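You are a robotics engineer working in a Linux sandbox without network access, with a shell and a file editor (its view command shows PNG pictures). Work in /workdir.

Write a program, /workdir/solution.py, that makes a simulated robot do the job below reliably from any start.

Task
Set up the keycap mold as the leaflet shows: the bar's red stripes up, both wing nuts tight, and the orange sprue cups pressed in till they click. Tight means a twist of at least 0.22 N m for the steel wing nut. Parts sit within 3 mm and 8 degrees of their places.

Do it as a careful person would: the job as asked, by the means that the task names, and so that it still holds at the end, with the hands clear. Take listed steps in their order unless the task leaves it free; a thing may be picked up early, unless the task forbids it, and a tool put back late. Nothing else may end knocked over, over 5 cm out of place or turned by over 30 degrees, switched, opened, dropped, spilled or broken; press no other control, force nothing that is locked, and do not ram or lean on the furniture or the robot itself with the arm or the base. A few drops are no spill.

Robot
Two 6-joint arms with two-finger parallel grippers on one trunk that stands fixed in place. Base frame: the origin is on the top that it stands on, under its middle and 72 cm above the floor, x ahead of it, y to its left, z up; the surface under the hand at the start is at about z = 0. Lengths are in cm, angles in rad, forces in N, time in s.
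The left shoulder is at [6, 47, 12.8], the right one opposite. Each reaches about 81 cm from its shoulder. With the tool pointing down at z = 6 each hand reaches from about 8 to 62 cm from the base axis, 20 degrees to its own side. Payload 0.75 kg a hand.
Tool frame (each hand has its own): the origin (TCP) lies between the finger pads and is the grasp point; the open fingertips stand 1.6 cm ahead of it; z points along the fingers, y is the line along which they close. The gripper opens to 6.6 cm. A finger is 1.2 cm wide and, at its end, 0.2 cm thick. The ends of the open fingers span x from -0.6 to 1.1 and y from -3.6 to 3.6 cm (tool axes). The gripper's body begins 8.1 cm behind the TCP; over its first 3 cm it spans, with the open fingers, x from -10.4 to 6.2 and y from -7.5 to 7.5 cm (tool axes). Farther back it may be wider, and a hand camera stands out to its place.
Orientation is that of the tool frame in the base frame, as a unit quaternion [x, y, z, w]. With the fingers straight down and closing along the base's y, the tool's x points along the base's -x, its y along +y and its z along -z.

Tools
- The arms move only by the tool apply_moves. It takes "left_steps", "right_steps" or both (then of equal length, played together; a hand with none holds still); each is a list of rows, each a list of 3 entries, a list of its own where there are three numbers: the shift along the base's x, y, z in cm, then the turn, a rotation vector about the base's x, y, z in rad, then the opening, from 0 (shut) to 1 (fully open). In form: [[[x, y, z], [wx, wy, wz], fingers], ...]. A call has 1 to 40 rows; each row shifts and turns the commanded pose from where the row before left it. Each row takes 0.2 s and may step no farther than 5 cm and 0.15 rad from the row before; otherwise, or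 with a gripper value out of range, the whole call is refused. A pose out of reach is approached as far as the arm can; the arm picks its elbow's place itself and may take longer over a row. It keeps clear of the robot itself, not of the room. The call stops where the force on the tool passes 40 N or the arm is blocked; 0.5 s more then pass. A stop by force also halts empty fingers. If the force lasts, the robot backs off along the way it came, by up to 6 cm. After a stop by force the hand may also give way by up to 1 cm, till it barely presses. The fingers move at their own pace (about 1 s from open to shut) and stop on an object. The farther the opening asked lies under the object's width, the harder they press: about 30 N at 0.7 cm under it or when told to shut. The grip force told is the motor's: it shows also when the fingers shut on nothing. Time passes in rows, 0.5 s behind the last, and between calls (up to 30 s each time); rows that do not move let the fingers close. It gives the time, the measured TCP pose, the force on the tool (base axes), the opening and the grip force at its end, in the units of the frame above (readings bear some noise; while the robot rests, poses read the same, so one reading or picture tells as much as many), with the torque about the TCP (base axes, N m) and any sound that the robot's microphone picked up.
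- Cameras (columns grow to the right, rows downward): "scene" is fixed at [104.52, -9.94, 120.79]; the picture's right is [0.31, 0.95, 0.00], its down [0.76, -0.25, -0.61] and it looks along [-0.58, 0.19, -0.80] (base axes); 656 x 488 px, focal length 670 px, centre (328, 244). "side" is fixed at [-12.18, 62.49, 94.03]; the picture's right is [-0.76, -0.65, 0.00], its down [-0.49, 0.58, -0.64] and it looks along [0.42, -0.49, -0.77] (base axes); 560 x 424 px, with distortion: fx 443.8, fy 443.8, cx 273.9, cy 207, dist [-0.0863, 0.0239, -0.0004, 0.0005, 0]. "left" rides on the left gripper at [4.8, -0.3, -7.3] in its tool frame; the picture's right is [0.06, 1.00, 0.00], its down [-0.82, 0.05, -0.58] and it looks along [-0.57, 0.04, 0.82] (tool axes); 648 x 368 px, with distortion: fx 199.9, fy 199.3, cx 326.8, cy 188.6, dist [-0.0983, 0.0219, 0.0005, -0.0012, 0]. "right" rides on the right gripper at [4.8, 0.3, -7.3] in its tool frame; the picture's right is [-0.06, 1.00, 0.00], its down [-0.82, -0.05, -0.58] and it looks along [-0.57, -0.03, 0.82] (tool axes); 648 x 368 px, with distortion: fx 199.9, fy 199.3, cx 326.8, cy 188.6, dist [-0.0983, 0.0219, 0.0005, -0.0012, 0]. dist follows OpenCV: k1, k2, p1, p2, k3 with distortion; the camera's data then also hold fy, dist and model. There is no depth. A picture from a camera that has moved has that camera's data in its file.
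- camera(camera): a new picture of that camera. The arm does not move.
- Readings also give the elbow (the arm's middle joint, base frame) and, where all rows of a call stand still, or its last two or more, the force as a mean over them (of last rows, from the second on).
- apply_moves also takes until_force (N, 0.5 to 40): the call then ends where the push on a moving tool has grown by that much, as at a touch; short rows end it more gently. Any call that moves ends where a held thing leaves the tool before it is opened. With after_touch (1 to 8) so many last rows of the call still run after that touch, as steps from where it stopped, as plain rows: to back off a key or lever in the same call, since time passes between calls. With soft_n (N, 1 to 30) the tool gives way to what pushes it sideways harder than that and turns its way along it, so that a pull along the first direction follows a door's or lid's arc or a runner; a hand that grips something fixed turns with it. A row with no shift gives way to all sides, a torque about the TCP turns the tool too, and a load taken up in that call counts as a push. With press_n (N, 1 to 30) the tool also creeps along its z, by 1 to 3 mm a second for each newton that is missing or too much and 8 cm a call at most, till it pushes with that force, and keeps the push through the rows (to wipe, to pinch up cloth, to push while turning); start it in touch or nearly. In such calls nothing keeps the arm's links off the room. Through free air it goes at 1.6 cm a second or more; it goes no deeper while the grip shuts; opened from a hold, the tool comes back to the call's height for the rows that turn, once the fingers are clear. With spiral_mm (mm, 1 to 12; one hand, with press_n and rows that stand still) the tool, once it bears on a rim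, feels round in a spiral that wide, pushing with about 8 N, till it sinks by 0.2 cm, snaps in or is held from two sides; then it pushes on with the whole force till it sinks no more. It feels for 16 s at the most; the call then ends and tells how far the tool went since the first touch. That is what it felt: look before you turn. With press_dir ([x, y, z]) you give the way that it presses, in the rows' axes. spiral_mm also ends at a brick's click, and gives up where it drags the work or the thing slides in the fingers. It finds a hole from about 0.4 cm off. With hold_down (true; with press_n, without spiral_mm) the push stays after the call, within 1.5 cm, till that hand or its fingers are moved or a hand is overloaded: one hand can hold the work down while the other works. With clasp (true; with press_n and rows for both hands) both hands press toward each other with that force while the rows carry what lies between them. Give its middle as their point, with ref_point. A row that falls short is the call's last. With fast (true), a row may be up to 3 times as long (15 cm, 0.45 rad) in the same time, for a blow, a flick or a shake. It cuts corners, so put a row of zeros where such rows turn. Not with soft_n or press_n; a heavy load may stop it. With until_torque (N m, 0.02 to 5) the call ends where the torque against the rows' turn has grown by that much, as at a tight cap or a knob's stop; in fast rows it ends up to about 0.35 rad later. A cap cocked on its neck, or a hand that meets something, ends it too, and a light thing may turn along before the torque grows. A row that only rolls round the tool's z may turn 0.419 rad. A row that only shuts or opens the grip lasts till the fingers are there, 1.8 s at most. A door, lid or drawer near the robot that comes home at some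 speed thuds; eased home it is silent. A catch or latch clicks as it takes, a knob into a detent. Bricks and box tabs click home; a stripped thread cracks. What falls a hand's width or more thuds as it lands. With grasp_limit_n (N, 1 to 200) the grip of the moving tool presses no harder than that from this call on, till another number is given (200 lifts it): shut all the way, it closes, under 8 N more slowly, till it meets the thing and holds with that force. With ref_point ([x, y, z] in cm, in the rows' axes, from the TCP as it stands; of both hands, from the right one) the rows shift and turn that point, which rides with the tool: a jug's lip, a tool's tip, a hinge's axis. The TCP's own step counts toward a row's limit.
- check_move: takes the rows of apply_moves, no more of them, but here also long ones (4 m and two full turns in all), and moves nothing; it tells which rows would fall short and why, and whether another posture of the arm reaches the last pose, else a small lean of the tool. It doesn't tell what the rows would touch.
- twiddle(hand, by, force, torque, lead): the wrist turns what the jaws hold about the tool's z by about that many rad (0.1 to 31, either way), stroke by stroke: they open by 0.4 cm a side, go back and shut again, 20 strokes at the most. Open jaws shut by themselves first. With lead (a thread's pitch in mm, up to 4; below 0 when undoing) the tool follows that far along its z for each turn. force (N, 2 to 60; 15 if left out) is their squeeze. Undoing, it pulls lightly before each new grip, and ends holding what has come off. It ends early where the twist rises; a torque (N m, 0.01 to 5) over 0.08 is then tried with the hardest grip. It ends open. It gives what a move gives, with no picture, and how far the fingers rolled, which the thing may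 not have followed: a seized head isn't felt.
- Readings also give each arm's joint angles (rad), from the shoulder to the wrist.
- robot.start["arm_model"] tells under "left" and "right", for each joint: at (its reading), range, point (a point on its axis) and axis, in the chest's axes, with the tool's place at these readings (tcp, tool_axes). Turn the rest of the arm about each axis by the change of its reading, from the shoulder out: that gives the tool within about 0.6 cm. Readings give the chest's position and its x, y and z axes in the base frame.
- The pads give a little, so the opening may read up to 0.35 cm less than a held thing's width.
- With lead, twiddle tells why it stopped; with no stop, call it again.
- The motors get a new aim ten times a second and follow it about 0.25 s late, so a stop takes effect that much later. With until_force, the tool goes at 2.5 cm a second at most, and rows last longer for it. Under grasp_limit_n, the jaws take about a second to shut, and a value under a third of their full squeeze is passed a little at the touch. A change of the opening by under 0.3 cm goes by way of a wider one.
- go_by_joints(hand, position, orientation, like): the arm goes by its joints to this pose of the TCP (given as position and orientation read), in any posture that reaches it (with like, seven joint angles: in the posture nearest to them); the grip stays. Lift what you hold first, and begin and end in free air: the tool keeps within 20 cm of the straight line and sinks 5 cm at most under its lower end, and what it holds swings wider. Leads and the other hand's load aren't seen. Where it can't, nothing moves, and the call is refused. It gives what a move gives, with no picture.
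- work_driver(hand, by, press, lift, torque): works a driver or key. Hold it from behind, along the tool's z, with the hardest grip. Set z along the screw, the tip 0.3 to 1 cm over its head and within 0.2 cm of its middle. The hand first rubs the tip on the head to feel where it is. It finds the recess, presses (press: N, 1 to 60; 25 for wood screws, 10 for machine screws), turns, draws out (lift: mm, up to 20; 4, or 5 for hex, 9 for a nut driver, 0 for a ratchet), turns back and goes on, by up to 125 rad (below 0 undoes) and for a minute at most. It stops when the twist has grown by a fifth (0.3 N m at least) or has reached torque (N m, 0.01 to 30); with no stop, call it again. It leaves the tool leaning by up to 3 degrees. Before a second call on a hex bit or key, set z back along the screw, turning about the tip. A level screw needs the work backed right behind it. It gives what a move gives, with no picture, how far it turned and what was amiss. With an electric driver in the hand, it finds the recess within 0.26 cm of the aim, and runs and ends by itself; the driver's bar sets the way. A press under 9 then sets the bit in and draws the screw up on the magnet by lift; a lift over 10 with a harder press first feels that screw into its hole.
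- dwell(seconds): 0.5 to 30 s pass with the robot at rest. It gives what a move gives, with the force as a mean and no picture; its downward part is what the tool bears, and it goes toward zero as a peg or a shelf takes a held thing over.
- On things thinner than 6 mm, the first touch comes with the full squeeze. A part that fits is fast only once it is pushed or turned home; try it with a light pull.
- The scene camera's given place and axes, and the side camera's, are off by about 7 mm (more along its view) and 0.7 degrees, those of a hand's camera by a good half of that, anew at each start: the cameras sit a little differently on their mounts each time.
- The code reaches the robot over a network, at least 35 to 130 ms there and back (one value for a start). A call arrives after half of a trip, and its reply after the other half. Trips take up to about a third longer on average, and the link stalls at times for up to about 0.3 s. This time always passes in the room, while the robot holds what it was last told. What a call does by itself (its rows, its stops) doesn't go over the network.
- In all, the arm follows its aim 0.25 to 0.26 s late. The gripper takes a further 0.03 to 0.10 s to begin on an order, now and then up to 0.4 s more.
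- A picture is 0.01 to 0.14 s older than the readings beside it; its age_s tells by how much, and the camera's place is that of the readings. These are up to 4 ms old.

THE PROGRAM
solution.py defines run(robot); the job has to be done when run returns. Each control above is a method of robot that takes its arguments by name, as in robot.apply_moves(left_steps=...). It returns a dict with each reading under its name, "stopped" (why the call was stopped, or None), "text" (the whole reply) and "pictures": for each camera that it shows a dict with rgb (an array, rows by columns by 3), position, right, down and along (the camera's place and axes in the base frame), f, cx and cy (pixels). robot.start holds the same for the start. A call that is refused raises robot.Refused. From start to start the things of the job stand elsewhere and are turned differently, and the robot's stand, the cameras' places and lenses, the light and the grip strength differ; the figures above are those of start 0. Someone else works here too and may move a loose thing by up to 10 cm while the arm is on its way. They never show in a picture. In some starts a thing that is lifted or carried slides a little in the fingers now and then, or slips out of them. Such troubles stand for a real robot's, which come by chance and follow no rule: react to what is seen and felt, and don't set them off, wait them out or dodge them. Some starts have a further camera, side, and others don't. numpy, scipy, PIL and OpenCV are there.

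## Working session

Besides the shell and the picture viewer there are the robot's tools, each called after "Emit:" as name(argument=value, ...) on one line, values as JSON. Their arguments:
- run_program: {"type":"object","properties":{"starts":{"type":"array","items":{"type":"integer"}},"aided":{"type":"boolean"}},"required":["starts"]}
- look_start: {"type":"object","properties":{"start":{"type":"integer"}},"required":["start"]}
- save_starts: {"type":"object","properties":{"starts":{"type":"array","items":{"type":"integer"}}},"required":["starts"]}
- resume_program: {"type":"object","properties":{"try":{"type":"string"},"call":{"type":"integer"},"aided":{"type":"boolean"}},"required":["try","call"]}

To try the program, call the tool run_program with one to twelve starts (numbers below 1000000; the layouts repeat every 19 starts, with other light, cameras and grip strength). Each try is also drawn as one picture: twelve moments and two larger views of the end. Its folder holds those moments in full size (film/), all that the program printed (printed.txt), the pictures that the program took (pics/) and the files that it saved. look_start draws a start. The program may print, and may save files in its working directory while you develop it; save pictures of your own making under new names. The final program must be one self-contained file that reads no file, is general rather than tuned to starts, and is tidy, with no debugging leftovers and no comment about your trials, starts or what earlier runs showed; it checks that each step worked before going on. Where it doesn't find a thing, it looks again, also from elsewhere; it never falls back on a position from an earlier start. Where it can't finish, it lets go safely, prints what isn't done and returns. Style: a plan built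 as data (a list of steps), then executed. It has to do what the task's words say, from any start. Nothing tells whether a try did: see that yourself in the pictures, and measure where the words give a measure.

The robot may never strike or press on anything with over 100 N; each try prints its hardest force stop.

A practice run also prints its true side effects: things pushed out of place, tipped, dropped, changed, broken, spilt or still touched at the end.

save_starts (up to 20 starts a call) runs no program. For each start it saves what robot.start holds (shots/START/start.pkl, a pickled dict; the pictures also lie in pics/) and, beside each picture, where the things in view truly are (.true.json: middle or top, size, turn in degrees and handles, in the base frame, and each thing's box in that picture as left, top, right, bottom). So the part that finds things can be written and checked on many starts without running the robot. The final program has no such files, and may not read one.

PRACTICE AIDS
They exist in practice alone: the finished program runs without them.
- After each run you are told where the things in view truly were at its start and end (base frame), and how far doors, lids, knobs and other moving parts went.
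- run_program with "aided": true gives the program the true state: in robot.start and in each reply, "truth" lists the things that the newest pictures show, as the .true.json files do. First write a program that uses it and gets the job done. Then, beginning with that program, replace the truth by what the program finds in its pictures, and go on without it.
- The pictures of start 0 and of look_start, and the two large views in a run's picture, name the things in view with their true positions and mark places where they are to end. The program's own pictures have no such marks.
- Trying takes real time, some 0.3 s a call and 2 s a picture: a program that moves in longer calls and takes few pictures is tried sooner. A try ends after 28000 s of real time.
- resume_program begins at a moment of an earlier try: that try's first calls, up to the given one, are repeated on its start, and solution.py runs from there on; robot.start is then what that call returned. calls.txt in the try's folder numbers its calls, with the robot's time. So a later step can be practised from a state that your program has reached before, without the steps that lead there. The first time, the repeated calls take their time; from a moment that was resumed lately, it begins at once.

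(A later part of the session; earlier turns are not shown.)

View /workdir/runs/036_start47/ov_034.jpg

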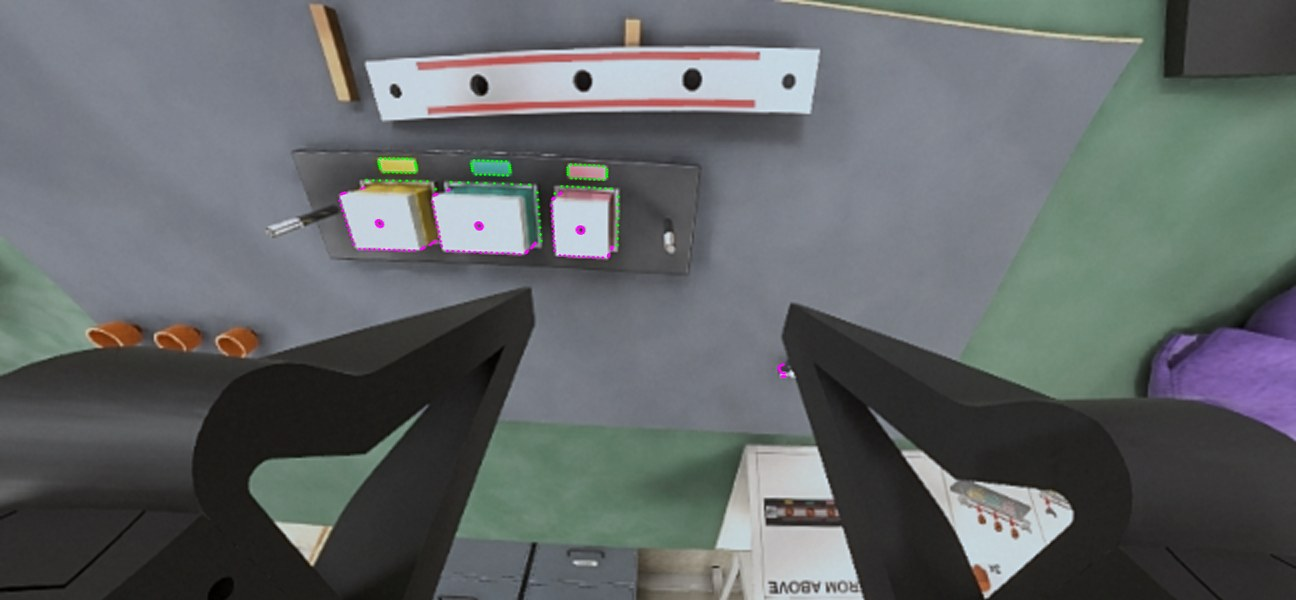

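```bash
cd /workdir && wc -l src/*.py && cat mk.sh && cat src/e_find.py
```

```text
   89 src/a_geometry.py
  224 src/b_kit.py
  164 src/c_vision.py
  225 src/d_world.py
  155 src/e_find.py
  166 src/f_arm.py
  485 src/g_job.py
 1508 total
if [ "$1" = final ]; then
  cat src/[a-g]_*.py | grep -v '^ *_p(' > solution.py
else
  cat src/[a-g]_*.py dev.py $@ > solution.py
fi
python3 -m py_compile solution.py
# ---------------------------------------------------------------- finding things

class TopView:
    """A view redrawn as a map of the level plane at some height."""
    SCALE, CORNER, CELLS = 5, np.array([4.0, -56.0]), (280, 560)
    HUES = {"pink": (345, 22, 0.14), "red": (2, 14, 0.3), "teal": (166, 20, 0.3), "yellow": (50, 14, 0.3),
            "orange": (21, 13, 0.5), "pale orange": (29, 20, 0.25)}  # hue, its leeway, least saturation

    def __init__(self, view, height):
        self.places = np.stack(np.indices(self.CELLS), -1) / self.SCALE + self.CORNER
        points = transform(inv(view.camera.pose), np.dstack([self.places, np.full(self.CELLS, height)]))
        above = view.camera.pose[2, 3] - height
        self.valid = view.shows(points) & (norm(points, axis=2) < 1.9 * above)
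        rgb = cv2.remap(view.rgb, view.project(points).astype(np.float32), None, cv2.INTER_LINEAR)
        self.hue, self.saturation, _ = cv2.split(cv2.cvtColor(cv2.blur(rgb, (3, 3)), cv2.COLOR_RGB2HSV))
        self.light = rgb.mean(2)
        filled = np.where(self.valid, self.light, 120).clip(1, 255).astype(np.uint8)
        self.contrast = self.light / cv2.medianBlur(filled, 15) - 1

    def mask(self, colour):
        if colour == "white":
            return self.valid & (self.light > 165) & (self.saturation < 0.2)
        if colour == "steel":
            return self.valid & (abs(self.contrast) > 0.22) & (self.saturation < 0.3)
        if colour == "board":
            grey = self.saturation < np.where(abs(self.hue - 230) < 45, 0.3, 0.16)  # it is rather bluish
            return self.valid & grey & (abs(self.contrast) < 0.2) & (abs(self.light - 112) < 55)
        hue, leeway, saturation = self.HUES[colour]
        return (self.valid & (abs(wrap(self.hue - hue, 360)) < leeway) & (self.saturation > saturation)
                & (self.light > 40))

    def bare(self, place, radius):
        """The share of a disc in which only the board shows."""
        near = norm(self.places - place, axis=2) < radius
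        return self.mask("board")[near].sum() / max(near.sum(), 1)

    def blobs(self, colour, least, most, bridge=0.6):
        """Middle and heading of the patches of a colour whose area lies between least and most."""
        kernel = cv2.getStructuringElement(cv2.MORPH_ELLIPSE, (int(bridge * self.SCALE) | 1,) * 2)
        mask = cv2.morphologyEx(self.mask(colour).astype(np.uint8), cv2.MORPH_CLOSE, kernel)
        count, labels, stats, _ = cv2.connectedComponentsWithStats(mask)
        for label in range(1, count):
            if least < stats[label, cv2.CC_STAT_AREA] / self.SCALE ** 2 < most:
                places = np.argwhere(labels == label) / self.SCALE + self.CORNER
                long_way = np.linalg.eigh(np.cov(places.T))[1][:, 1]
                yield places.mean(0), np.arctan2(long_way[1], long_way[0])


def level(place, z, yaw):
    return frame((place[0], place[1], z), (0, 0, yaw))


def base_guesses(view):
    """Bases that would explain two differently coloured tags."""
    top = TopView(view, BOARD_TOP + PLATE)
    tags = [(colour, place) for colour in LENGTHS for place, _ in top.blobs(colour, 0.8, 8, bridge=0)]
    for shape in map(Base, itertools.permutations(LENGTHS)):
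        for (first, a), (second, b) in itertools.permutations(tags, 2):
            span = shape.stations[second] - shape.stations[first]
            if abs(norm(b - a) - span) < 0.2 * span:
                pose = level(a, BOARD_TOP, np.arctan2(b[1] - a[1], b[0] - a[0]))
                yield shape, pose @ frame((-shape.stations[first], -Base.TAGS, 0))


def part_guesses(view, part):
    """Poses of a loose part that would explain a patch of its colour where nothing else is known."""
    shape = part.shape
    if isinstance(shape, Bar):
        for place, yaw in TopView(view, BOARD_TOP + 1.6).blobs("red", 15, 90, bridge=3):
            yield level(place, BOARD_TOP + 0.8, yaw), (2, 0.4, 0.4, 0.01, 0.02, 0.04)
        return
    top, area = TopView(view, BOARD_TOP + 0.7 * shape.height), shape.length * shape.width
    for place, yaw in top.blobs(shape.colour, (0.08 if isinstance(shape, Nut) else 0.45) * area, 2.6 * area):
        pose = level(place, BOARD_TOP, yaw)
        if not part.world.hidden(view.camera.pose[:3, 3], transform(pose, [(0, 0, 0.7 * shape.height)]), part)[0]:
            if clearance(part.world, [place], but=part)[0] > 0.8 and top.bare(place, 4) > 0.25:
                for turn in np.arange(0, shape.period - 0.1, np.pi / 4):
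                    yield pose @ frame(turn=(0, 0, turn)), (0.6, 0.6, 0.02, 0.004, 0.004, 0.25)


def clearance(world, places, but=None, above=-np.inf):
    """How far places on the board are from the known things that reach above some height."""
    result = np.full(len(places), 99.0)
    for thing in world.things:
        if thing.known and thing is not but:
            pose = thing.pose
            for middle, half in thing.shape.solids:
                centre = transform(pose, middle)
                if centre[2] + abs(pose[2, :3]) @ half > above:
                    own = (np.array(places)[:, :2] - centre[:2]) @ pose[:2, :3]
                    result = np.minimum(result, norm(np.maximum(abs(own) - half, 0), axis=1))
    return result


def find_base(view, base):
    """Looks for the base anywhere in a view; what is seated in it moves along."""
    old_shape, old_pose, fits, spread = base.shape, base.local, [], (1.0, 1.0, 0.01, 0.001, 0.001, 0.08)
    for shape, pose in base_guesses(view):
        if old_shape is None or shape.stations == old_shape.stations:
            base.shape = shape
            base.put(None, pose, spread)
            fit = base.world.fit(view, base)
            if fit.good(0.88) and fit.count > (100 if old_shape else 240):
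                fits.append((fit, shape, pose))
    base.shape, base.local = old_shape, old_pose
    if fits:
        fit, base.shape, base.local = max(fits, key=lambda entry: entry[0].support - 0.01 * entry[0].surprise)
        base.world.believe(view, base, fit)
    return bool(fits)


def convincing(view, shape, fit):
    """Whether nearly all of a part shows; a nut must also show its dark hole."""
    whole = sum(len(edges) for _, edges in shape.outline(inv(fit.pose)[:3, 3]))
    if isinstance(shape, Nut):
        hole, *hub = view.light_at(transform(fit.pose, [(x, 0, Nut.entry) for x in (0, -0.55, 0.55)]))
        if hole > 0.55 * min(hub):
            return False
    return fit.good(shape.found) and fit.count > 0.75 * whole


def find_part(view, part, shapes):
    """Looks for a loose part anywhere in a view, as the first of some shapes or else as the best of the others."""
    fits = []
    for shape in shapes:
        part.shape = shape
        for pose, spread in part_guesses(view, part):
            part.put(None, pose, spread)
            fit = part.world.fit(view, part)
            if convincing(view, shape, fit):
                fits.append((fit, shape, pose, spread))
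        if fits and shape is shapes[0]:
            break
    part.local = None
    if fits:
        fit, part.shape, pose, spread = max(fits, key=lambda entry: entry[0].support)
        part.put(None, pose, spread)
        part.world.believe(view, part, fit)


def find_wings(view, nut):
    """Looks for a nut on its stud at any turn."""
    local, fits = nut.local, []
    for turn in (0, np.pi / 4, -np.pi / 4, np.pi / 2):
        nut.put(nut.parent, local @ frame(turn=(0, 0, turn)), (0.03, 0.03, 0.1, 0.004, 0.004, 0.25))
        fit = nut.world.fit(view, nut)
        if fit.good():
            fits.append((fit, nut.local))
    nut.local = local
    if fits:
        fit, nut.local = max(fits, key=lambda entry: entry[0].support)
        nut.world.believe(view, nut, fit)
    return bool(fits)
```

```bash
cd /workdir && cat src/g_job.py
```

```text
# ---------------------------------------------------------------- the job

LOOKOUTS = [(25, 12, 21), (34, 26, 17), (21, 27, 17), (36, 8, 18), (20, 5, 18), (40, 36, 20), (26, 40, 20)]
IN_FINGERS = (0.25, 0.02, 0.35, 0.01, 0.08, 0.01)
ON_STUD = (0.02, 0.02, 0.03, 0.003, 0.003, 0.15)
AT_REST = (0.25, 0.25, 0.02, 0.004, 0.004, 0.08)
LET_GO = (0.1, 0.1, 0.15, 0.03, 0.03, 0.03)
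OPEN_BY = 1.4
FAR_EDGE = 47.0
SWING = 1.42  # how far the hand can tip a cup between taking it and setting it down
WING_GAP = 2.0  # the fingers clear a nut's hub but not its wings
WING_LEAD, WING_TOUCH = 1.2, 0.85  # how far the wings are ahead of the fingers as these close in, and as they push
WRIST_END = 1.9
THREAD = 2 * np.pi * (STUD_TOP - Nut.entry - BAR_TOP) / PITCH  # about so far a nut turns till it meets the bar
TIGHT = 0.22  # N m
ATTEMPTS = 5


class Job:
    def __init__(self, robot):
        self.world, self.mishap = World(), False
        self.arms = [Arm(robot, self.world, name) for name in ("left", "right")]
        add = self.world.add_thing
        self.base, self.bar = add("clamp base", None), add("clamp bar", Bar())
        self.blocks = [add(f"{colour} block", Block(colour)) for colour in LENGTHS]
        self.cores = [add(f"core for the {colour} block", Core(colour)) for colour in LENGTHS]
        self.cups = [add(f"sprue cup {i + 1}", Cup()) for i in range(3)]
        self.nuts = [add(f"wing nut {i + 1}", Nut()) for i in range(2)]

    # ---- looking

    def look(self, arm):
        """Takes a picture with a hand's camera and notes which of the known things nearby it shows."""
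        view = arm.look()
        view.seen = {}
        for thing in self.world.things:
            near = 45 if thing in (self.base, self.bar) else 26
            if thing.known and norm(thing.pose[:3, 3] - arm.camera.pose[:3, 3]) < near:
                shift = IN_FINGERS if thing.parent is arm else None if thing.parent else AT_REST
                view.seen[thing] = self.world.observe(view, thing, shift=shift)
                if view.seen[thing] is False and thing in self.nuts and thing.parent is self.base:
                    view.seen[thing] = find_wings(view, thing)
        return view

    def lookouts(self, arm):
        return [frame((x, y * arm.side, z)) @ DOWN for x, y, z in LOOKOUTS]

    def calibrate(self, arm):
        """Finds the camera's place from the fingers, and the arm's errors from the base."""
        fingers = False
        for lookout in self.lookouts(arm):
            self.travel(arm, lookout, FULL_GAP)
            view = arm.look()
            fingers = self.world.observe(view, arm, 0.75) or fingers
            still_there = self.base.known and self.world.observe(view, self.base, 0.7, AT_REST)
            if (still_there or find_base(view, self.base)) and fingers:
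                return
        raise Trouble(f"the {arm.name} hand's camera does not find the clamp base")

    def survey(self):
        """Looks from one place after another till every part is found. After a mishap, cups may have toppled."""
        for index, arm in itertools.product(range(len(LOOKOUTS)), self.arms):
            if all(part.known for part in self.world.things):
                return
            self.travel(arm, self.lookouts(arm)[index], FULL_GAP)
            view = self.look(arm)
            for part in self.world.things:
                if not part.known:
                    find_part(view, part, CUP_SHAPES if part in self.cups and self.mishap else [part.shape])
        missing = [part.name for part in self.world.things if not part.known]
        if missing:
            raise Trouble("not found: " + ", ".join(missing))

    # ---- moving about

    def load_of(self, arm):
        return next((thing for thing in self.world.things if thing.known and thing.parent is arm), None)

    def nearest_arm(self, part):
        return min(self.arms, key=lambda arm: norm(arm.points[1] - part.pose[:3, 3]))

    def glide(self, arm, goal, gap=None):
        """Goes to a pose over whatever lies between."""
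        begin, load = arm.pose, self.load_of(arm)
        track = np.linspace(tip_of(begin), tip_of(goal), 40)
        hang = max(0, tip_of(begin)[2] - load.pose[2, 3]) if load else 0
        leaning = max(tilt_of(begin @ DOWN), tilt_of(goal @ DOWN)) > 0.4
        radius = 18 if leaning else 13.5 if load is self.bar else 4.5
        tops = next(z for z in np.arange(3.25, 99, 0.25) if clearance(self.world, track, load, z).min() > radius)
        height = tops + 1.2 + hang
        over = [raised(pose, height - tip_of(pose)[2]) for pose in (begin, goal) if tip_of(pose)[2] < height - 0.3]
        arm.move(*over, goal, gap=gap)

    def park(self, arm):
        self.glide(arm, frame((24, 35 * arm.side, 16)) @ DOWN)

    def travel(self, arm, goal, gap=None):
        """Goes to a pose after the other arm has made way."""
        other = self.arms[arm is self.arms[0]]
        track = np.linspace(arm.pose[:2, 3], goal[:2, 3], 20)
        if norm(track - other.pose[:2, 3], axis=1).min() < 23 or other.side * other.pose[1, 3] < 11:
            self.park(other)
        self.glide(arm, goal, gap)

    def home_in(self, arm, goal_now, tolerance, leeway=0.015, must_see=(), tries=5):
        """Looks and corrects till the fingertips are at a goal that is worked out anew from each picture."""
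        for attempt in range(tries + 1):
            view = self.look(arm)
            for thing in must_see:
                if not view.seen.get(thing):
                    raise Trouble(f"the {thing.name} is not where it was")
            goal = goal_now()
            miss, turn = tip_of(goal) - tip_of(arm.pose), turn_of(goal @ inv(arm.pose))
            _p('miss', miss.round(2), np.degrees(turn).round(1))
            if attempt == tries or (norm(miss * (1, 1, 0.25)) < tolerance and abs(turn[2]) < leeway and norm(turn[:2]) < 0.03):
                return
            if norm(miss[:2]) > 0.35 or norm(turn[:2]) > 0.025:
                arm.move(goal, stride=0.5)
            else:
                arm.nudge(goal)

    # ---- picking and placing

    def grips(self, part):
        """Tool poses, in a part's frame, that hold it from above; the later ones lean more."""
        shape = part.shape
        for lean in (0,) if isinstance(shape, (Nut, Bar)) else (0, 0.14, -0.14, 0.28, -0.28):
            yield (frame((0, 0, shape.height - shape.grip_depth), (0, lean, 0)) @ DOWN
                   @ frame((0 if isinstance(shape, Nut) else -Fingers.MIDDLE, 0, -Fingers.TIP)))

    def holds(self, arm, part, grip, pose, step, lift):
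        """The turns of a part about its z at which an arm can hold it in a pose, each with its cost and the hand's roll."""
        for turn in turns(step):
            tool = pose @ turn @ grip
            joints, room = arm.posture(raised(tool, lift))
            free = self.world.distance(transform(tool, Fingers.hull(part.shape.width + OPEN_BY)), part)
            if room > 0 and free > 0:
                overhang = transform(tool, [(-10.4, y, -10) for y in (-7.5, 7.5)])[:, 0].max() - FAR_EDGE
                cost = 4 * max(0, 0.35 - room) + 4 * max(0, 0.7 - free) + 0.2 * max(0, overhang) + 0.15 * abs(joints[5])
                yield cost, turn, joints[5] * arm.wrist_way

    def choose(self, part, origin, target, step):
        """The best arm, grip and turns of the part at both ends for bringing it from one pose to another."""
        options = []
        for arm, grip in itertools.product(self.arms, self.grips(part)):
            ends = list(self.holds(arm, part, grip, target, step, part.shape.entry + 2))
            for first, last in itertools.product(ends and self.holds(arm, part, grip, origin, part.shape.period, 5), ends):
                cost = first[0] + last[0] + 4 * tilt_of(grip @ DOWN) + 0.15 * abs(first[2] - last[2])
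                if not isinstance(part.shape, (Nut, Cup)):
                    cost += 0.5 * abs(yaw_of(target @ last[1] @ inv(origin @ first[1])))
                options.append((cost, arm, grip, first[1], last[1]))
        return min(options, key=lambda option: option[0], default=None)

    def reach_for(self, arm, part, grip):
        """Brings the open fingers around a part."""
        shape = part.shape
        self.travel(arm, raised(part.pose @ grip, shape.grip_depth + 1.7), shape.width + OPEN_BY)
        if not part.parent:
            part.loosen((0.1, 0.1, 0, 0, 0, 0.03))
        if not self.look(arm).seen.get(part) or abs(yaw_of(part.pose @ grip @ inv(arm.pose))) > 0.4:
            if not part.parent:
                part.local = None
            raise Trouble(f"the {part.name} is not where it was")
        arm.move(part.pose @ grip, stride=1.0)
        self.home_in(arm, lambda: part.pose @ grip, 0.13, must_see=[part])

    def grasps(self, arm, part):
        return abs(arm.shape.gap - part.shape.width + 0.12) < 0.3

    def shut_on(self, arm, part):
        arm.set_gap(part.shape.width - 1.2)
        if not self.grasps(arm, part):
            part.local = None
            raise Trouble(f"the {part.name} is not in the fingers")

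    def pick(self, arm, part, grip):
        _p('pick', part.name, arm.name, np.degrees(tilt_of(grip @ DOWN)).round(), grip=grip)
        self.reach_for(arm, part, grip)
        self.shut_on(arm, part)
        held = inv(arm.pose) @ part.pose
        held[1, 3] = 0
        part.origin = part.pose
        part.put(arm, held, (0.06, 0.05, 0.06, 0.02, 0.03, 0.02))
        arm.heard.clear()

    def offset(self, part, seat):
        """A part's twist away from its seat on the base."""
        return log_twist(inv(self.base.pose @ seat) @ part.pose)

    def rise(self, part, seat):
        """How far a part, or the bar's higher end, is above its seat."""
        offset = self.offset(part, seat)
        return offset[2] + abs(offset[4]) * STUD_SPAN * (part is self.bar)

    def over(self, part, seat, height):
        """The tool's pose that has the held part at a height above its seat."""
        return raised(self.base.pose @ seat, height) @ inv(part.local)

    def clicked(self, arm):
        return bool({"snap", "click"} & set(arm.heard))

    def work_down(self, arm, part, seat, aim, level):
        """Lowers a part onto its seat and stirs it there till it has sunk below a level."""
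        lower = arm.move if self.offset(part, seat)[2] - aim > 1.5 else arm.nudge
        lower(self.over(part, seat, aim), stride=0.3, touching=True)
        for radius in (0.25, 0.35, None):
            part.loosen((0.05, 0.01, 0.05, 0.005, 0.03, 0.005))
            seen = self.look(arm).seen.get(part)
            _p('down', self.offset(part, seat).round(3), arm.reply[arm.name + '_contact_force'])
            if (seen and self.rise(part, seat) < level) or (part in self.cups and self.clicked(arm)):
                return True
            if radius:
                arm.stir(self.over(part, seat, self.offset(part, seat)[2] - 0.4), radius)
        return False

    def insert(self, arm, part, seat):
        """Carries a held part to its seat and works it in."""
        entry = part.shape.entry
        self.travel(arm, self.over(part, seat, entry + 1.4))
        part.loosen((0.05, 0.02, 0.05, 0.01, 0.03, 0.01))
        signs = [seen for thing, seen in self.look(arm).seen.items() if self.base in (thing, thing.parent)]
        if False in signs and True not in signs:
            raise Trouble("the mold is not where it was")
        _p('held', part=part)
        for attempt in range(3):
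            arm.move(self.over(part, seat, entry + 0.4), stride=0.5)
            self.home_in(arm, lambda: self.over(part, seat, entry + 0.4), 0.08, must_see=[part])
            if all(self.work_down(arm, part, seat, *stage) for stage in part.shape.stages):
                return
        raise Trouble(f"the {part.name} does not go in")

    def press_home(self, arm, cup, seat):
        for depth in np.arange(0.2, 3, 0.3):
            if self.clicked(arm) or arm.force[2] > 25:
                break
            arm.nudge(self.over(cup, seat, -depth), touching=True)
            _p('press', round(depth, 1), arm.reply[arm.name + '_contact_force'], self.offset(cup, seat))
        if not self.clicked(arm):
            raise Trouble(f"the {cup.name} does not click")

    def let_go(self, arm, width):
        arm.set_gap(width + OPEN_BY)
        arm.move(raised(arm.pose, 3), stride=1.0)

    def release(self, arm, part, seat):
        """Lets go of a part and checks that it stays in its seat."""
        part.put(self.base, seat, LET_GO)
        self.let_go(arm, part.shape.width)
        seen, offset = self.look(arm).seen.get(part), self.offset(part, seat)
        _p('left', offset.round(3), self.rise(part, seat).round(2))
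        if not seen:
            part.local = None
        if not seen or norm(offset[:2]) > 0.3 or offset[2] > 0.25 or norm(offset[3:5]) > 0.1:
            raise Trouble(f"the {part.name} does not sit right")

    def set_down(self, arm, part, pose):
        self.travel(arm, raised(pose, 1.2) @ inv(part.local))
        self.look(arm)
        arm.move(raised(pose, -0.1) @ inv(part.local), stride=0.4, touching=True)
        part.put(None, frame(np.append(part.pose[:2, 3] - pose[:2, 3], 0)) @ pose, AT_REST)
        self.let_go(arm, part.shape.width)
        self.look(arm)

    def relays(self, part, spots):
        """Ways of bringing a part to a spot from which an arm can bring it to its seat."""
        for spot in spots:
            there = self.choose(part, part.pose, spot, np.pi / 2)
            on = there and self.choose(part, spot @ there[4], self.base.pose @ part.seat, part.shape.symmetry)
            if on:
                yield (there[0] + on[0], *there[1:4], spot @ there[4])

    def room(self, arm, cup, *tools):
        """How much room joints, fingers and palm have in some poses at a cup; below zero they have none."""
        rooms = [0.5]
        for tool in tools:
            rooms.append(0.2 * self.world.distance(transform(tool, Fingers.PALM), cup) - 0.25)
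            rooms.append(self.world.distance(transform(tool, Fingers.hull(Cup.width + OPEN_BY)), cup))
            if min(rooms) > 0:
                rooms += [arm.posture(raised(tool, lift))[1] for lift in (0, 8)]
        return min(rooms)

    def tippings(self, cup, spots):
        """Ways of tipping a toppled cup back onto a spot, or else of laying it there so that the hand can lean."""
        tipped, straight = cup.shape.tipped, next(self.grips(cup))
        back = min(cup.shape.tilt, SWING)
        leaning = tipped(0.42 * back) @ straight  # the palm leaves less room on this side than on the other
        sites = [spot @ turn for spot in spots for turn in turns(np.pi / 4)]
        for grip, angle in [(leaning, back)] + [(turn @ straight, 0) for turn in turns(np.pi)]:
            swing = raised(tipped(-angle), 0.2 * (0 < angle < cup.shape.tilt))
            for arm in self.arms:
                starts = [(self.room(arm, cup, cup.pose @ turn @ grip), turn) for turn in turns(cup.shape.period)]
                here, turn = max(starts, key=lambda start: start[0])
                for site in sites if here > 0 else ():
                    there = self.room(arm, cup, site @ swing @ grip, site @ leaning)
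                    if there > 0:
                        yield -angle - here - there, arm, grip, turn, site @ swing

    def pass_on(self, part, ways, places):
        """Sets a part down on a bare one of some places in the base's frame, in the cheapest of some ways."""
        arm = self.nearest_arm(part)
        spots = [self.base.pose @ frame((x, y, 0)) for x, y in places]
        for lookout in sorted(self.lookouts(arm), key=lambda pose: norm((pose - np.mean(spots, 0))[:2, 3]))[:3]:
            self.travel(arm, lookout, FULL_GAP)
            top = TopView(self.look(arm), BOARD_TOP)
            options = list(ways(part, [spot for spot in spots if top.bare(spot[:2, 3], 2.5) > 0.97
                                       and clearance(self.world, [spot[:2, 3]], part)[0] > 3]))
            if options:
                _, arm, grip, turn, spot = min(options, key=lambda option: option[0])
                _p('spot', len(options), round(_, 2), spot[:2, 3], arm.posture(part.pose @ turn @ grip), arm.posture(spot @ grip))
                part.put(None, part.pose @ turn, AT_REST)
                self.pick(arm, part, grip)
                return self.set_down(arm, part, spot)
        raise Trouble(f"no arm can bring the {part.name} to its place")

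    def tip_back(self, cup):
        """Looks closely at a cup that seems toppled, and tips it back as far as the hand can."""
        arm, side = self.nearest_arm(cup), np.sign((inv(self.base.pose) @ cup.pose)[0, 3])
        self.travel(arm, frame(cup.pose[:3, 3] + (0, 0, 12)) @ DOWN, FULL_GAP)
        find_part(self.look(arm), cup, CUP_SHAPES)
        if cup.known and isinstance(cup.shape, ToppledCup):
            self.pass_on(cup, self.tippings, itertools.product(side * np.array((20, 25, 30)), (-8, -3, 2, 7)))
            cup.local = None

    def mount(self, part):
        """Brings a part into its seat; if need be, it is first stood up or set down within reach."""
        seat = part.seat
        for _ in range(6):
            self.survey()
            if isinstance(part.shape, ToppledCup):
                self.tip_back(part)
            elif choice := self.choose(part, part.pose, self.base.pose @ seat, part.shape.symmetry):
                break
            else:
                self.pass_on(part, self.relays, itertools.product((0, -4, 4), (8.5, -8.5)))
        else:
            raise Trouble(f"no arm can bring the {part.name} to its place")
        _, arm, grip, a, b = choice
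        seat = seat @ b
        part.put(None, part.pose @ a, AT_REST)
        self.pick(arm, part, grip)
        self.insert(arm, part, seat)
        if part in self.cups:
            self.press_home(arm, part, seat)
        self.release(arm, part, seat)
        if part in self.nuts:
            part.put(self.base, level(seat[:2, 3], seat[2, 3], yaw_of(part.local)), ON_STUD)
            part.first_yaw, part.turned, part.idle_twists = yaw_of(part.local), 0.0, []

    # ---- turning the nuts

    def take_hold(self, nut):
        """Puts the open fingers around a nut on its stud, behind its wings, with the wrist wound back."""
        grip = frame(turn=(0, 0, WING_LEAD)) @ next(self.grips(nut))
        options = [(cost - 0.15 * abs(roll) + abs(roll + 1.6), arm, turn) for arm in self.arms
                   for cost, turn, roll in self.holds(arm, nut, grip, nut.pose, np.pi, 3)]
        if not options:
            raise Trouble(f"no arm can turn the {nut.name}")
        _, arm, turn = min(options, key=lambda option: option[0])
        nut.put(self.base, nut.local @ turn, ON_STUD)
        self.reach_for(arm, nut, grip)
        arm.set_gap(WING_GAP)
        return arm, grip

    def turn(self, arm, nut, motion, by, **options):
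        """Rolls the hand clockwise; the sides of the fingers push the nut's wings ahead of them."""
        play = wrap(yaw_of(inv(nut.pose) @ arm.pose) - np.pi / 2, np.pi) + np.pi / 2 - WING_TOUCH
        touch = arm.wrist + max(0, play)
        motion(by, **options)
        by = max(0, arm.wrist - touch)
        nut.put(self.base, nut.local @ frame((0, 0, -PITCH * by / (2 * np.pi)), (0, 0, -by)), ON_STUD)
        nut.turned += by + wrap(nut.first_yaw - yaw_of(nut.local) - nut.turned - by, np.pi)

    def wind_back(self, arm, nut, grip):
        arm.set_gap(Nut.width + OPEN_BY)
        by = np.pi * (arm.wrist > WRIST_END - 1)
        nut.put(self.base, nut.local @ frame(turn=(0, 0, by)), ON_STUD)
        arm.roll(WING_TOUCH - WING_LEAD - by)
        self.home_in(arm, lambda: nut.pose @ grip, 0.15, 0.12, must_see=[nut])
        arm.set_gap(WING_GAP)

    def spin(self, arm, nut):
        """A quick stroke; true once the nut has nearly reached the bar."""
        stroke = min(THREAD - 2.5 - nut.turned, WRIST_END - arm.wrist)
        self.turn(arm, nut, arm.roll, max(stroke, 0.2), until_torque=TIGHT)
        nut.idle_twists.append(arm.twist)
        _p('stroke', round(nut.turned / 2 / np.pi, 2), round(arm.wrist, 2), arm.twist, arm.force, bool(arm.reply['stopped']), nut.local[2, 3].round(2), _truth('nut'))
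        return THREAD - nut.turned < (2 * np.pi if arm.reply["stopped"] else np.pi)

    def wring(self, arm, nut):
        """A stroke in small steps; true once the twist, less the wrist's friction, stays at twice the one asked."""
        twists = [0.0]
        for _ in range(100):
            step = 0.06 if twists[-1] < TIGHT else 0.04 if twists[-1] < 2 * TIGHT else 0.005
            self.turn(arm, nut, arm.wring, step, until_torque=6 * TIGHT)
            twists.append(arm.twist - np.median(nut.idle_twists))
            _p('fine', round(nut.turned / 2 / np.pi, 2), arm.twist, arm.force, (tip_of(arm.pose) - nut.pose[:3, 3]).round(2), arm.shape.gap, _truth('nut'))
            if min(twists[-3:]) > 2 * TIGHT:
                return True
            if arm.reply["stopped"] or arm.wrist > WRIST_END or norm(tip_of(arm.pose)[:2] - nut.pose[:2, 3]) > 0.5:
                break
        return False

    def screw(self, nut, stroke):
        """Turns a nut stroke by stroke till one tells that it is done, and checks that the nut has come down."""
        arm, grip = self.take_hold(nut)
        for _ in range(16):
            if stroke(arm, nut):
                break
            self.wind_back(arm, nut, grip)
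        else:
            raise Trouble(f"the {nut.name} does not get home")
        self.let_go(arm, Nut.width)
        nut.loosen((0, 0, 0.15, 0, 0, 0))
        if not self.look(arm).seen.get(nut) or nut.local[2, 3] > BAR_TOP + 0.3:
            raise Trouble(f"the {nut.name} has not come down")
        _p('height', nut.local[2, 3].round(2))

    # ---- the plan

    def get_bearings(self):
        for arm in self.arms:
            self.calibrate(arm)
        self.survey()

    def mounts(self, parts, xs, z):
        """Steps that bring parts to their seats along the base, the longest way first."""
        for part, x in zip(parts, xs):
            part.seat = frame((x, 0, z))
        parts = sorted(parts, key=lambda part: -norm((self.base.pose @ part.seat - part.pose)[:3, 3]))
        return [(f"put in the {part.name}", self.mount, part) for part in parts]

    def plan(self):
        """The leaflet's steps. Both nuts are down before either is tightened, so that the bar stays level."""
        stations = [self.base.shape.stations[colour] for colour in LENGTHS]
        first, second = self.nuts
        return [*self.mounts(self.blocks, stations, PLATE),
                *self.mounts(self.cores, stations, BLOCK_TOP - Core.entry),
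                *self.mounts([self.bar], [0], CORE_TOP),
                *self.mounts(self.nuts, (-STUD_SPAN, STUD_SPAN), STUD_TOP - Nut.entry),
                *[(f"run down the {nut.name}", self.screw, nut, self.spin) for nut in (first, second)],
                *[(f"tighten the {nut.name}", self.screw, nut, self.wring) for nut in (second, first, second)],
                *self.mounts(self.cups, STATIONS, BAR_TOP - Cup.entry)]

    def free_hands(self):
        """A part that is still held goes back to where it was picked up; one that has got away must be sought."""
        for arm in self.arms:
            part = self.load_of(arm)
            if part and self.grasps(arm, part):
                self.set_down(arm, part, part.origin)
            elif arm.gap < Cup.width + OPEN_BY or part:
                if part:
                    part.local = None
                    _p('LOST', part.name, 'from', part.origin[:3, 3], 'hand', arm.pose[:3, 3], 'call', _D['n'])
                self.let_go(arm, Nut.width)

    def stand_back(self):
        self.free_hands()
        for arm in self.arms:
            self.park(arm)

    def execute(self, step):
        """Does a step. After a mishap it frees the hands, looks for the base again and starts the step over."""
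        words, action, *arguments = step
        for attempt in range(ATTEMPTS):
            try:
                if attempt:
                    self.free_hands()
                    self.calibrate(min(self.arms, key=lambda arm: arm.side * arm.pose[1, 3]))
                action(*arguments)
                return True
            except (Trouble, np.linalg.LinAlgError) as trouble:
                print(f"Trying to {words}: {trouble}")
                self.mishap = True
        return False

    def work_through(self, steps):
        """Executes steps in their order till one fails; gives those that are not done."""
        return list(itertools.dropwhile(self.execute, steps))


def run(robot):
    job = Job(robot)
    undone = job.work_through([("find the parts and set up the mold", job.get_bearings)]) or job.work_through(job.plan())
    undone += job.work_through([("bring the hands clear", job.stand_back)])
    print("Not done: " + "; ".join(step[0] for step in undone) if undone else "The mold is set up.")
```

```bash
cd /workdir && cat src/a_geometry.py src/b_kit.py
```

```text
"""Sets up the keycap mold: blocks, cores, clamp bar, wing nuts and sprue cups.

The hand cameras fit edge models of the kit's parts. One Kalman filter holds the parts' poses,
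the arms' joint errors and the cameras' mounts. Lengths are in cm, angles in rad.
"""
import itertools
import re

import cv2
import numpy as np
from numpy.linalg import inv, norm
from scipy.spatial.transform import Rotation


class Trouble(Exception):
    """A step did not work out."""


# ---------------------------------------------------------------- geometry

def frame(shift=(0, 0, 0), turn=(0, 0, 0)):
    """A 4x4 pose from a shift and a rotation vector or matrix."""
    pose = np.eye(4)
    turn = np.array(turn, float)
    pose[:3, :3] = cv2.Rodrigues(turn)[0] if turn.ndim == 1 else Rotation.from_matrix(turn).as_matrix()
    pose[:3, 3] = shift
    return pose


def turn_of(pose):
    return Rotation.from_matrix(pose[:3, :3]).as_rotvec()


def tilt_of(pose):
    return np.arccos(np.clip(pose[2, 2], -1, 1))


def yaw_of(pose):
    return np.arctan2(pose[1, 0], pose[0, 0])


def wrap(angle, period=2 * np.pi):
    return (angle + period / 2) % period - period / 2


def raised(pose, by):
    return frame((0, 0, by)) @ pose


def turns(step):
    """Turns about z, once round."""
    return [frame(turn=(0, 0, angle)) for angle in np.arange(0, 2 * np.pi - 0.01, step)]


def transform(pose, points):
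    return np.asarray(points, float) @ pose[:3, :3].T + pose[:3, 3]


def exp_twists(twists):
    """Rotation matrices and shifts of many twists (shift part first)."""
    v, w = twists[:, :3], twists[:, 3:]
    a = np.maximum(norm(w, axis=1, keepdims=True), 1e-4)
    wv = np.cross(w, v)
    shifts = v + (1 - np.cos(a)) / a ** 2 * wv + (a - np.sin(a)) / a ** 3 * np.cross(w, wv)
    return Rotation.from_rotvec(w).as_matrix(), shifts


def exp_twist(twist):
    rotations, shifts = exp_twists(np.asarray(twist, float)[None])
    return np.block([[rotations[0], shifts.T], [0, 0, 0, 1]])


def log_twist(pose):
    p, w = pose[:3, 3], turn_of(pose)
    return np.r_[p - np.cross(w, p) / 2 + np.cross(w, np.cross(w, p)) / 12, w]


def adjoint(pose):
    turn = pose[:3, :3]
    return np.block([[turn, np.cross(pose[:3, 3], turn.T).T], [np.zeros((3, 3)), turn]])


def crossed(eye, points, middle, half):
    """Which of the lines from the eye to the points pass through a box."""
    ways = points - eye + 1e-9
    a, b = (np.subtract(middle, half) - eye) / ways, (np.add(middle, half) - eye) / ways
    return np.minimum(a, b).max(1).clip(0, None) < np.maximum(a, b).min(1).clip(None, 1)


# ---------------------------------------------------------------- the kit
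# A part's frame lies under its middle, z up; the fingers close along its y; it goes into its seat by entry.
# A stage of that way is a height above the seat to aim at, and one that the part must then be below.
# An edge is a row of point and tangent; seen by the eye, its colour lies to the tangent's left.

BOARD_TOP = 0.9
PLATE, RIM, STUD_TOP, STUD_SPAN = 1.2, 0.5, 6.8, 11.2
BLOCK_TOP, CORE_TOP, BAR_TOP = 3.4, 4.4, 5.2  # above the base's foot, as are PLATE and STUD_TOP
PITCH = 0.1
STATIONS = (-6.0, 0.0, 6.0)
LENGTHS = {"pink": 3.2, "yellow": 4.15, "teal": 5.1}
CHANNELS = {"light": (1 / 3, 1 / 3, 1 / 3), "red": (1, -1, 0), "pink": (1, -1, 0), "teal": (-1, 1, 0),
            "yellow": (0.5, 0.5, -1), "orange": (1, 0, -1)}


def segment(a, b, count, trim=0.2):
    a, b = np.array(a, float), np.array(b, float)
    length = norm(b - a)
    trim = min(trim, length / 3)
    along = np.linspace(trim, length - trim, count)[:, None]
    return np.c_[a + along * (b - a) / length, np.tile((b - a) / length, (count, 1))]


def rectangle(middle, half_x, half_y, counts, trim=0.2):
    corners = np.array([(-1, -1, 0), (1, -1, 0), (1, 1, 0), (-1, 1, 0)]) * (half_x, half_y, 0) + middle
    return np.vstack([segment(corners[i], corners[(i + 1) % 4], counts[i % 2], trim) for i in range(4)])


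def arc(middle, radius, count, start=0.0, span=2 * np.pi):
    a = start + (np.arange(count) + 0.5) * span / count
    return np.c_[radius * np.c_[np.cos(a), np.sin(a), 0 * a] + middle, -np.sin(a), np.cos(a), 0 * a]


def reverse(edges):
    return edges * (1, 1, 1, -1, -1, -1)


def box_silhouette(middle, half, eye):
    """The edges between the faces of a box that the eye sees and those that it doesn't."""
    half = np.array(half)
    faces = [(n, n @ (eye - middle) > abs(n) @ half) for n in np.vstack([np.eye(3), -np.eye(3)])]
    edges = []
    for (a, sees_a), (b, sees_b) in itertools.product(faces, faces):
        if sees_a and not sees_b and a @ b == 0:
            centre, reach = middle + (a + b) * half, np.cross(a, b) * half
            edges.append(segment(centre - reach, centre + reach, 2 + int(5 * norm(reach)), 0.3))
    return np.vstack(edges or [np.zeros((0, 6))])


def cone_silhouette(low, high, eye):
    """The outline of a cut cone around the z axis; low and high are its ends' (radius, z)."""
    toward = np.arctan2(eye[1], eye[0])
    radius = low[0] + (high[0] - low[0]) * (eye[2] - low[1]) / (high[1] - low[1])
    seen = np.arccos(np.clip(radius / max(norm(eye[:2]), 1e-6), -1, 1))
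    near, far = (toward - seen, 2 * seen), (toward + seen, 2 * (np.pi - seen))
    top, bottom = ((0, 0, high[1]), high[0]), ((0, 0, low[1]), low[0])
    edges = [arc(*top, 24, *far) if eye[2] > high[1] else reverse(arc(*top, 14, *near)),
             reverse(arc(*bottom, 20, *far)) if eye[2] < low[1] else arc(*bottom, 1 + int(10 * seen), *near)]
    if 1 < seen < 2:
        for side, ends in ((1, (low, high)), (-1, (high, low))):
            x, y = np.cos(toward + side * seen), np.sin(toward + side * seen)
            edges.append(segment(*[(r * x, r * y, z) for r, z in ends], 4))
    return np.vstack(edges)


class Shape:
    seen, found = 0.6, 0.8  # the share of its edges that must show where it is expected, and where it is sought
    period = np.pi  # it looks the same when turned so far
    symmetry = np.pi  # it fits its seat when turned so far


class Base(Shape):
    """The clamp base. A coloured tag beside each of its pockets tells which block goes there."""
    TAGS = 2.8

    def __init__(self, colours):
        self.stations = dict(zip(colours, STATIONS))
        self.solids = [((0, 0, PLATE / 2), (13, 3.6, PLATE / 2))]
        self.solids += [((x, 0, STUD_TOP / 2), (0.35, 0.35, STUD_TOP / 2)) for x in (-STUD_SPAN, STUD_SPAN)]
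        self.solids += [((x, 0, PLATE + RIM / 2), (LENGTHS[colour] / 2 + 0.38, 1.98, RIM / 2))
                        for colour, x in self.stations.items()]

    def outline(self, eye):
        for colour, x in self.stations.items():
            yield colour, rectangle((x, self.TAGS, PLATE), 1.2, 0.4, (8, 4))
            yield "light", rectangle((x, 0, PLATE + RIM), LENGTHS[colour] / 2 + 0.375, 1.975, (10, 8), 0.45)
            yield "light", reverse(rectangle((x, 0, PLATE + RIM), LENGTHS[colour] / 2 + 0.07, 1.67, (10, 8)))


class Block(Shape):
    height, width, grip_depth, entry = 2.2, 3.2, 1.3, RIM
    stages = [(-0.1, 0.2)]

    def __init__(self, colour):
        self.colour, self.length = colour, LENGTHS[colour]
        self.solids = [((0, 0, 1.1), (self.length / 2, 1.6, 1.1))]
        if self.length == self.width:
            self.period = np.pi / 2

    def outline(self, eye):
        yield self.colour, box_silhouette(*self.solids[0], eye)


class Core(Shape):
    height, width, grip_depth, entry, colour, found = 1.6, 3.2, 0.8, 0.6, "white", 0.9
    stages = [(0.0, 0.3)]

    def __init__(self, station):
        self.length = LENGTHS[station]
        half = (self.height - self.entry) / 2
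        self.solids = [((0, 0, self.entry + half), (self.length / 2, 1.6, half))]
        if self.length == self.width:
            self.period = np.pi / 2

    def outline(self, eye):
        yield "light", box_silhouette(*self.solids[0], eye)
        top = rectangle((0, 0, self.height), self.length / 2, 1.6, (8, 8))
        sight = eye - top[:, :3]
        yield "light", top[np.cross(sight, top[:, 3:])[:, 2] > 0.02 * (sight ** 2).sum(1)]  # above a side in full view
        yield "light", reverse(arc((0, 0, self.height), 0.2, 12))


class Bar(Shape):
    height, width, length, grip_depth, entry, colour = 0.8, 3.0, 25.2, 0.68, STUD_TOP - CORE_TOP, "red"
    stages = [(entry - 0.6, entry - 0.3), (-0.2, 0.13)]
    solids = [((0, 0, 0.4), (12.6, 1.5, 0.4))]

    def outline(self, eye):
        yield "light", rectangle((0, 0, 0.8), 12.6, 1.5, (30, 6))
        for side in (-1, 1):
            yield "red", rectangle((0, side * 1.125, 0.8), 9.5, 0.175, (24, 2))
            yield "light", reverse(arc((side * STUD_SPAN, 0, 0.8), 0.35, 12))
        for x in STATIONS:
            yield "light", reverse(arc((x, 0, 0.8), 0.525, 20))


class Nut(Shape):
    height, width, length, grip_depth, entry, colour = 1.9, 3.6, 1.6, 1.35, 1.0, "steel"
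    seen, found, symmetry = 0.45, 0.66, np.pi / 4
    stages = [(0.4, 0.7), (0.05, 0.4)]
    solids = [((0, 0, 0.5), (0.75, 0.75, 0.5))] + [((0, y, 1.2), (0.15, 0.5, 0.7)) for y in (-1.3, 1.3)]
    WING = [(0.6, 1.0), (1.24, 1.9), (1.8, 1.9), (1.8, 1.0), (0.8, 0.2)]

    def outline(self, eye):
        yield "light", reverse(arc((0, 0, self.entry), 0.31, 16))
        if norm(eye[:2]) > 2:
            yield "any", arc((0, 0, 0), 0.8, 16, np.arctan2(eye[1], eye[0]) - 1.2, 2.4)
        for side in (-1, 1):
            yield "any", arc((0, 0, self.entry), 0.8, 9, side * np.pi / 2 + 0.6, np.pi - 1.2)
            for x in (-0.15, 0.15):
                corners = [(x, side * y, z) for y, z in self.WING[:5 if x * eye[0] > 0.3 else 3]]
                for a, b in zip(corners, corners[1:]):
                    yield "any", segment(a, b, 1 + int(4 * norm(np.subtract(a, b))), 0.15)


class Cup(Shape):
    height, width, length, grip_depth, entry, colour = 2.2, 2.3, 2.3, 1.05, 0.7, "orange"
    period = symmetry = np.pi / 4
    stages = [(0.1, 0.4)]
    solids = [((0, 0, 1.45), (1.1, 1.1, 0.75)), ((0, 0, 0.35), (0.5, 0.5, 0.35))]

    def outline(self, eye):
        yield "orange", cone_silhouette((1.05, self.entry), (1.15, self.height), eye)
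        yield "light", reverse(arc((0, 0, self.height), 0.97, 20))


class ToppledCup(Cup):
    """A cup that leans on its stem, lies on its side or stands on its rim. Its frame stays level."""
    grip_depth, colour, found = 1.4, "pale orange", 0.87
    solids = [((0, 0, 1.1), (1.1, 1.1, 1.1))]

    def __init__(self, tilt, period=2 * np.pi):
        self.tilt, self.lie, self.period = tilt, self.tipped(tilt), period

    @staticmethod
    def tipped(angle):
        """A turn about the cup's middle, toward its x."""
        return frame((0, 0, Cup.height / 2), (0, angle, 0)) @ frame((0, 0, -Cup.height / 2))

    def outline(self, eye):
        eye = transform(inv(self.lie), eye)
        (_, bowl), opening = super().outline(eye)
        stem = cone_silhouette((0.5, 0), (0.5, self.entry), eye)[::2]
        parts = [("orange", edges[~crossed(eye, 2 * edges[:, :3] - eye, *other)])
                 for edges, other in zip((stem, bowl), Cup.solids)]
        if eye[2] - self.height > 0.3 * norm(eye):
            parts.append(opening)
        if -eye[2] > 0.5 * norm(eye):
            parts.append(("light", arc((0, 0, 0), 0.17, 12)))
        for name, edges in parts:
            yield name, np.c_[transform(self.lie, edges[:, :3]), edges[:, 3:] @ self.lie[:3, :3].T]


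CUP_SHAPES = [Cup(), ToppledCup(0.86), ToppledCup(1.38), ToppledCup(np.pi, Cup.period)]


class Fingers(Shape):
    """The two fingers in the tool's frame."""
    TIP, MIDDLE = 1.6, 0.26
    PALM = np.mgrid[-10.4:6.2:12j, -7.5:7.5:11j, -11:-7.5:3j].reshape(3, -1).T  # points in the gripper's body
    solids = []
    gap = 6.6

    def corners(self, outer, inner):
        """The silhouette of the finger at +y, so far up its outer and its inner ridge."""
        y = self.gap / 2 + 0.01
        ridge, front, back = np.array([(0.76, y + 0.15, self.TIP), (0.76, y, self.TIP), (-0.23, y, self.TIP)])
        return np.array([ridge + outer * np.array((0.204, 0.43, -1)), ridge, front, back,
                         back + inner * np.array((-0.347, 0.093, -1))])

    @classmethod
    def hull(cls, gap):
        """Points on and in both fingers."""
        return np.array([(x, side * (gap / 2 + y), cls.TIP - up) for up in np.arange(0, 5.5, 0.75) for side in (-1, 1)
                         for x in np.linspace(-0.23 - 0.35 * up, 0.76 + 0.2 * up, 5)
                         for y in np.linspace(0, 0.15 + 0.43 * up, 3)])

    def outline(self, eye):
        c = self.corners(3, 4)
        edges = reverse(np.vstack([segment(c[0], c[1], 14), segment(c[2], c[3], 8), segment(c[3], c[4], 14)]))
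        yield "light", edges
        yield "light", edges * (1, -1, 1, -1, 1, -1)
```

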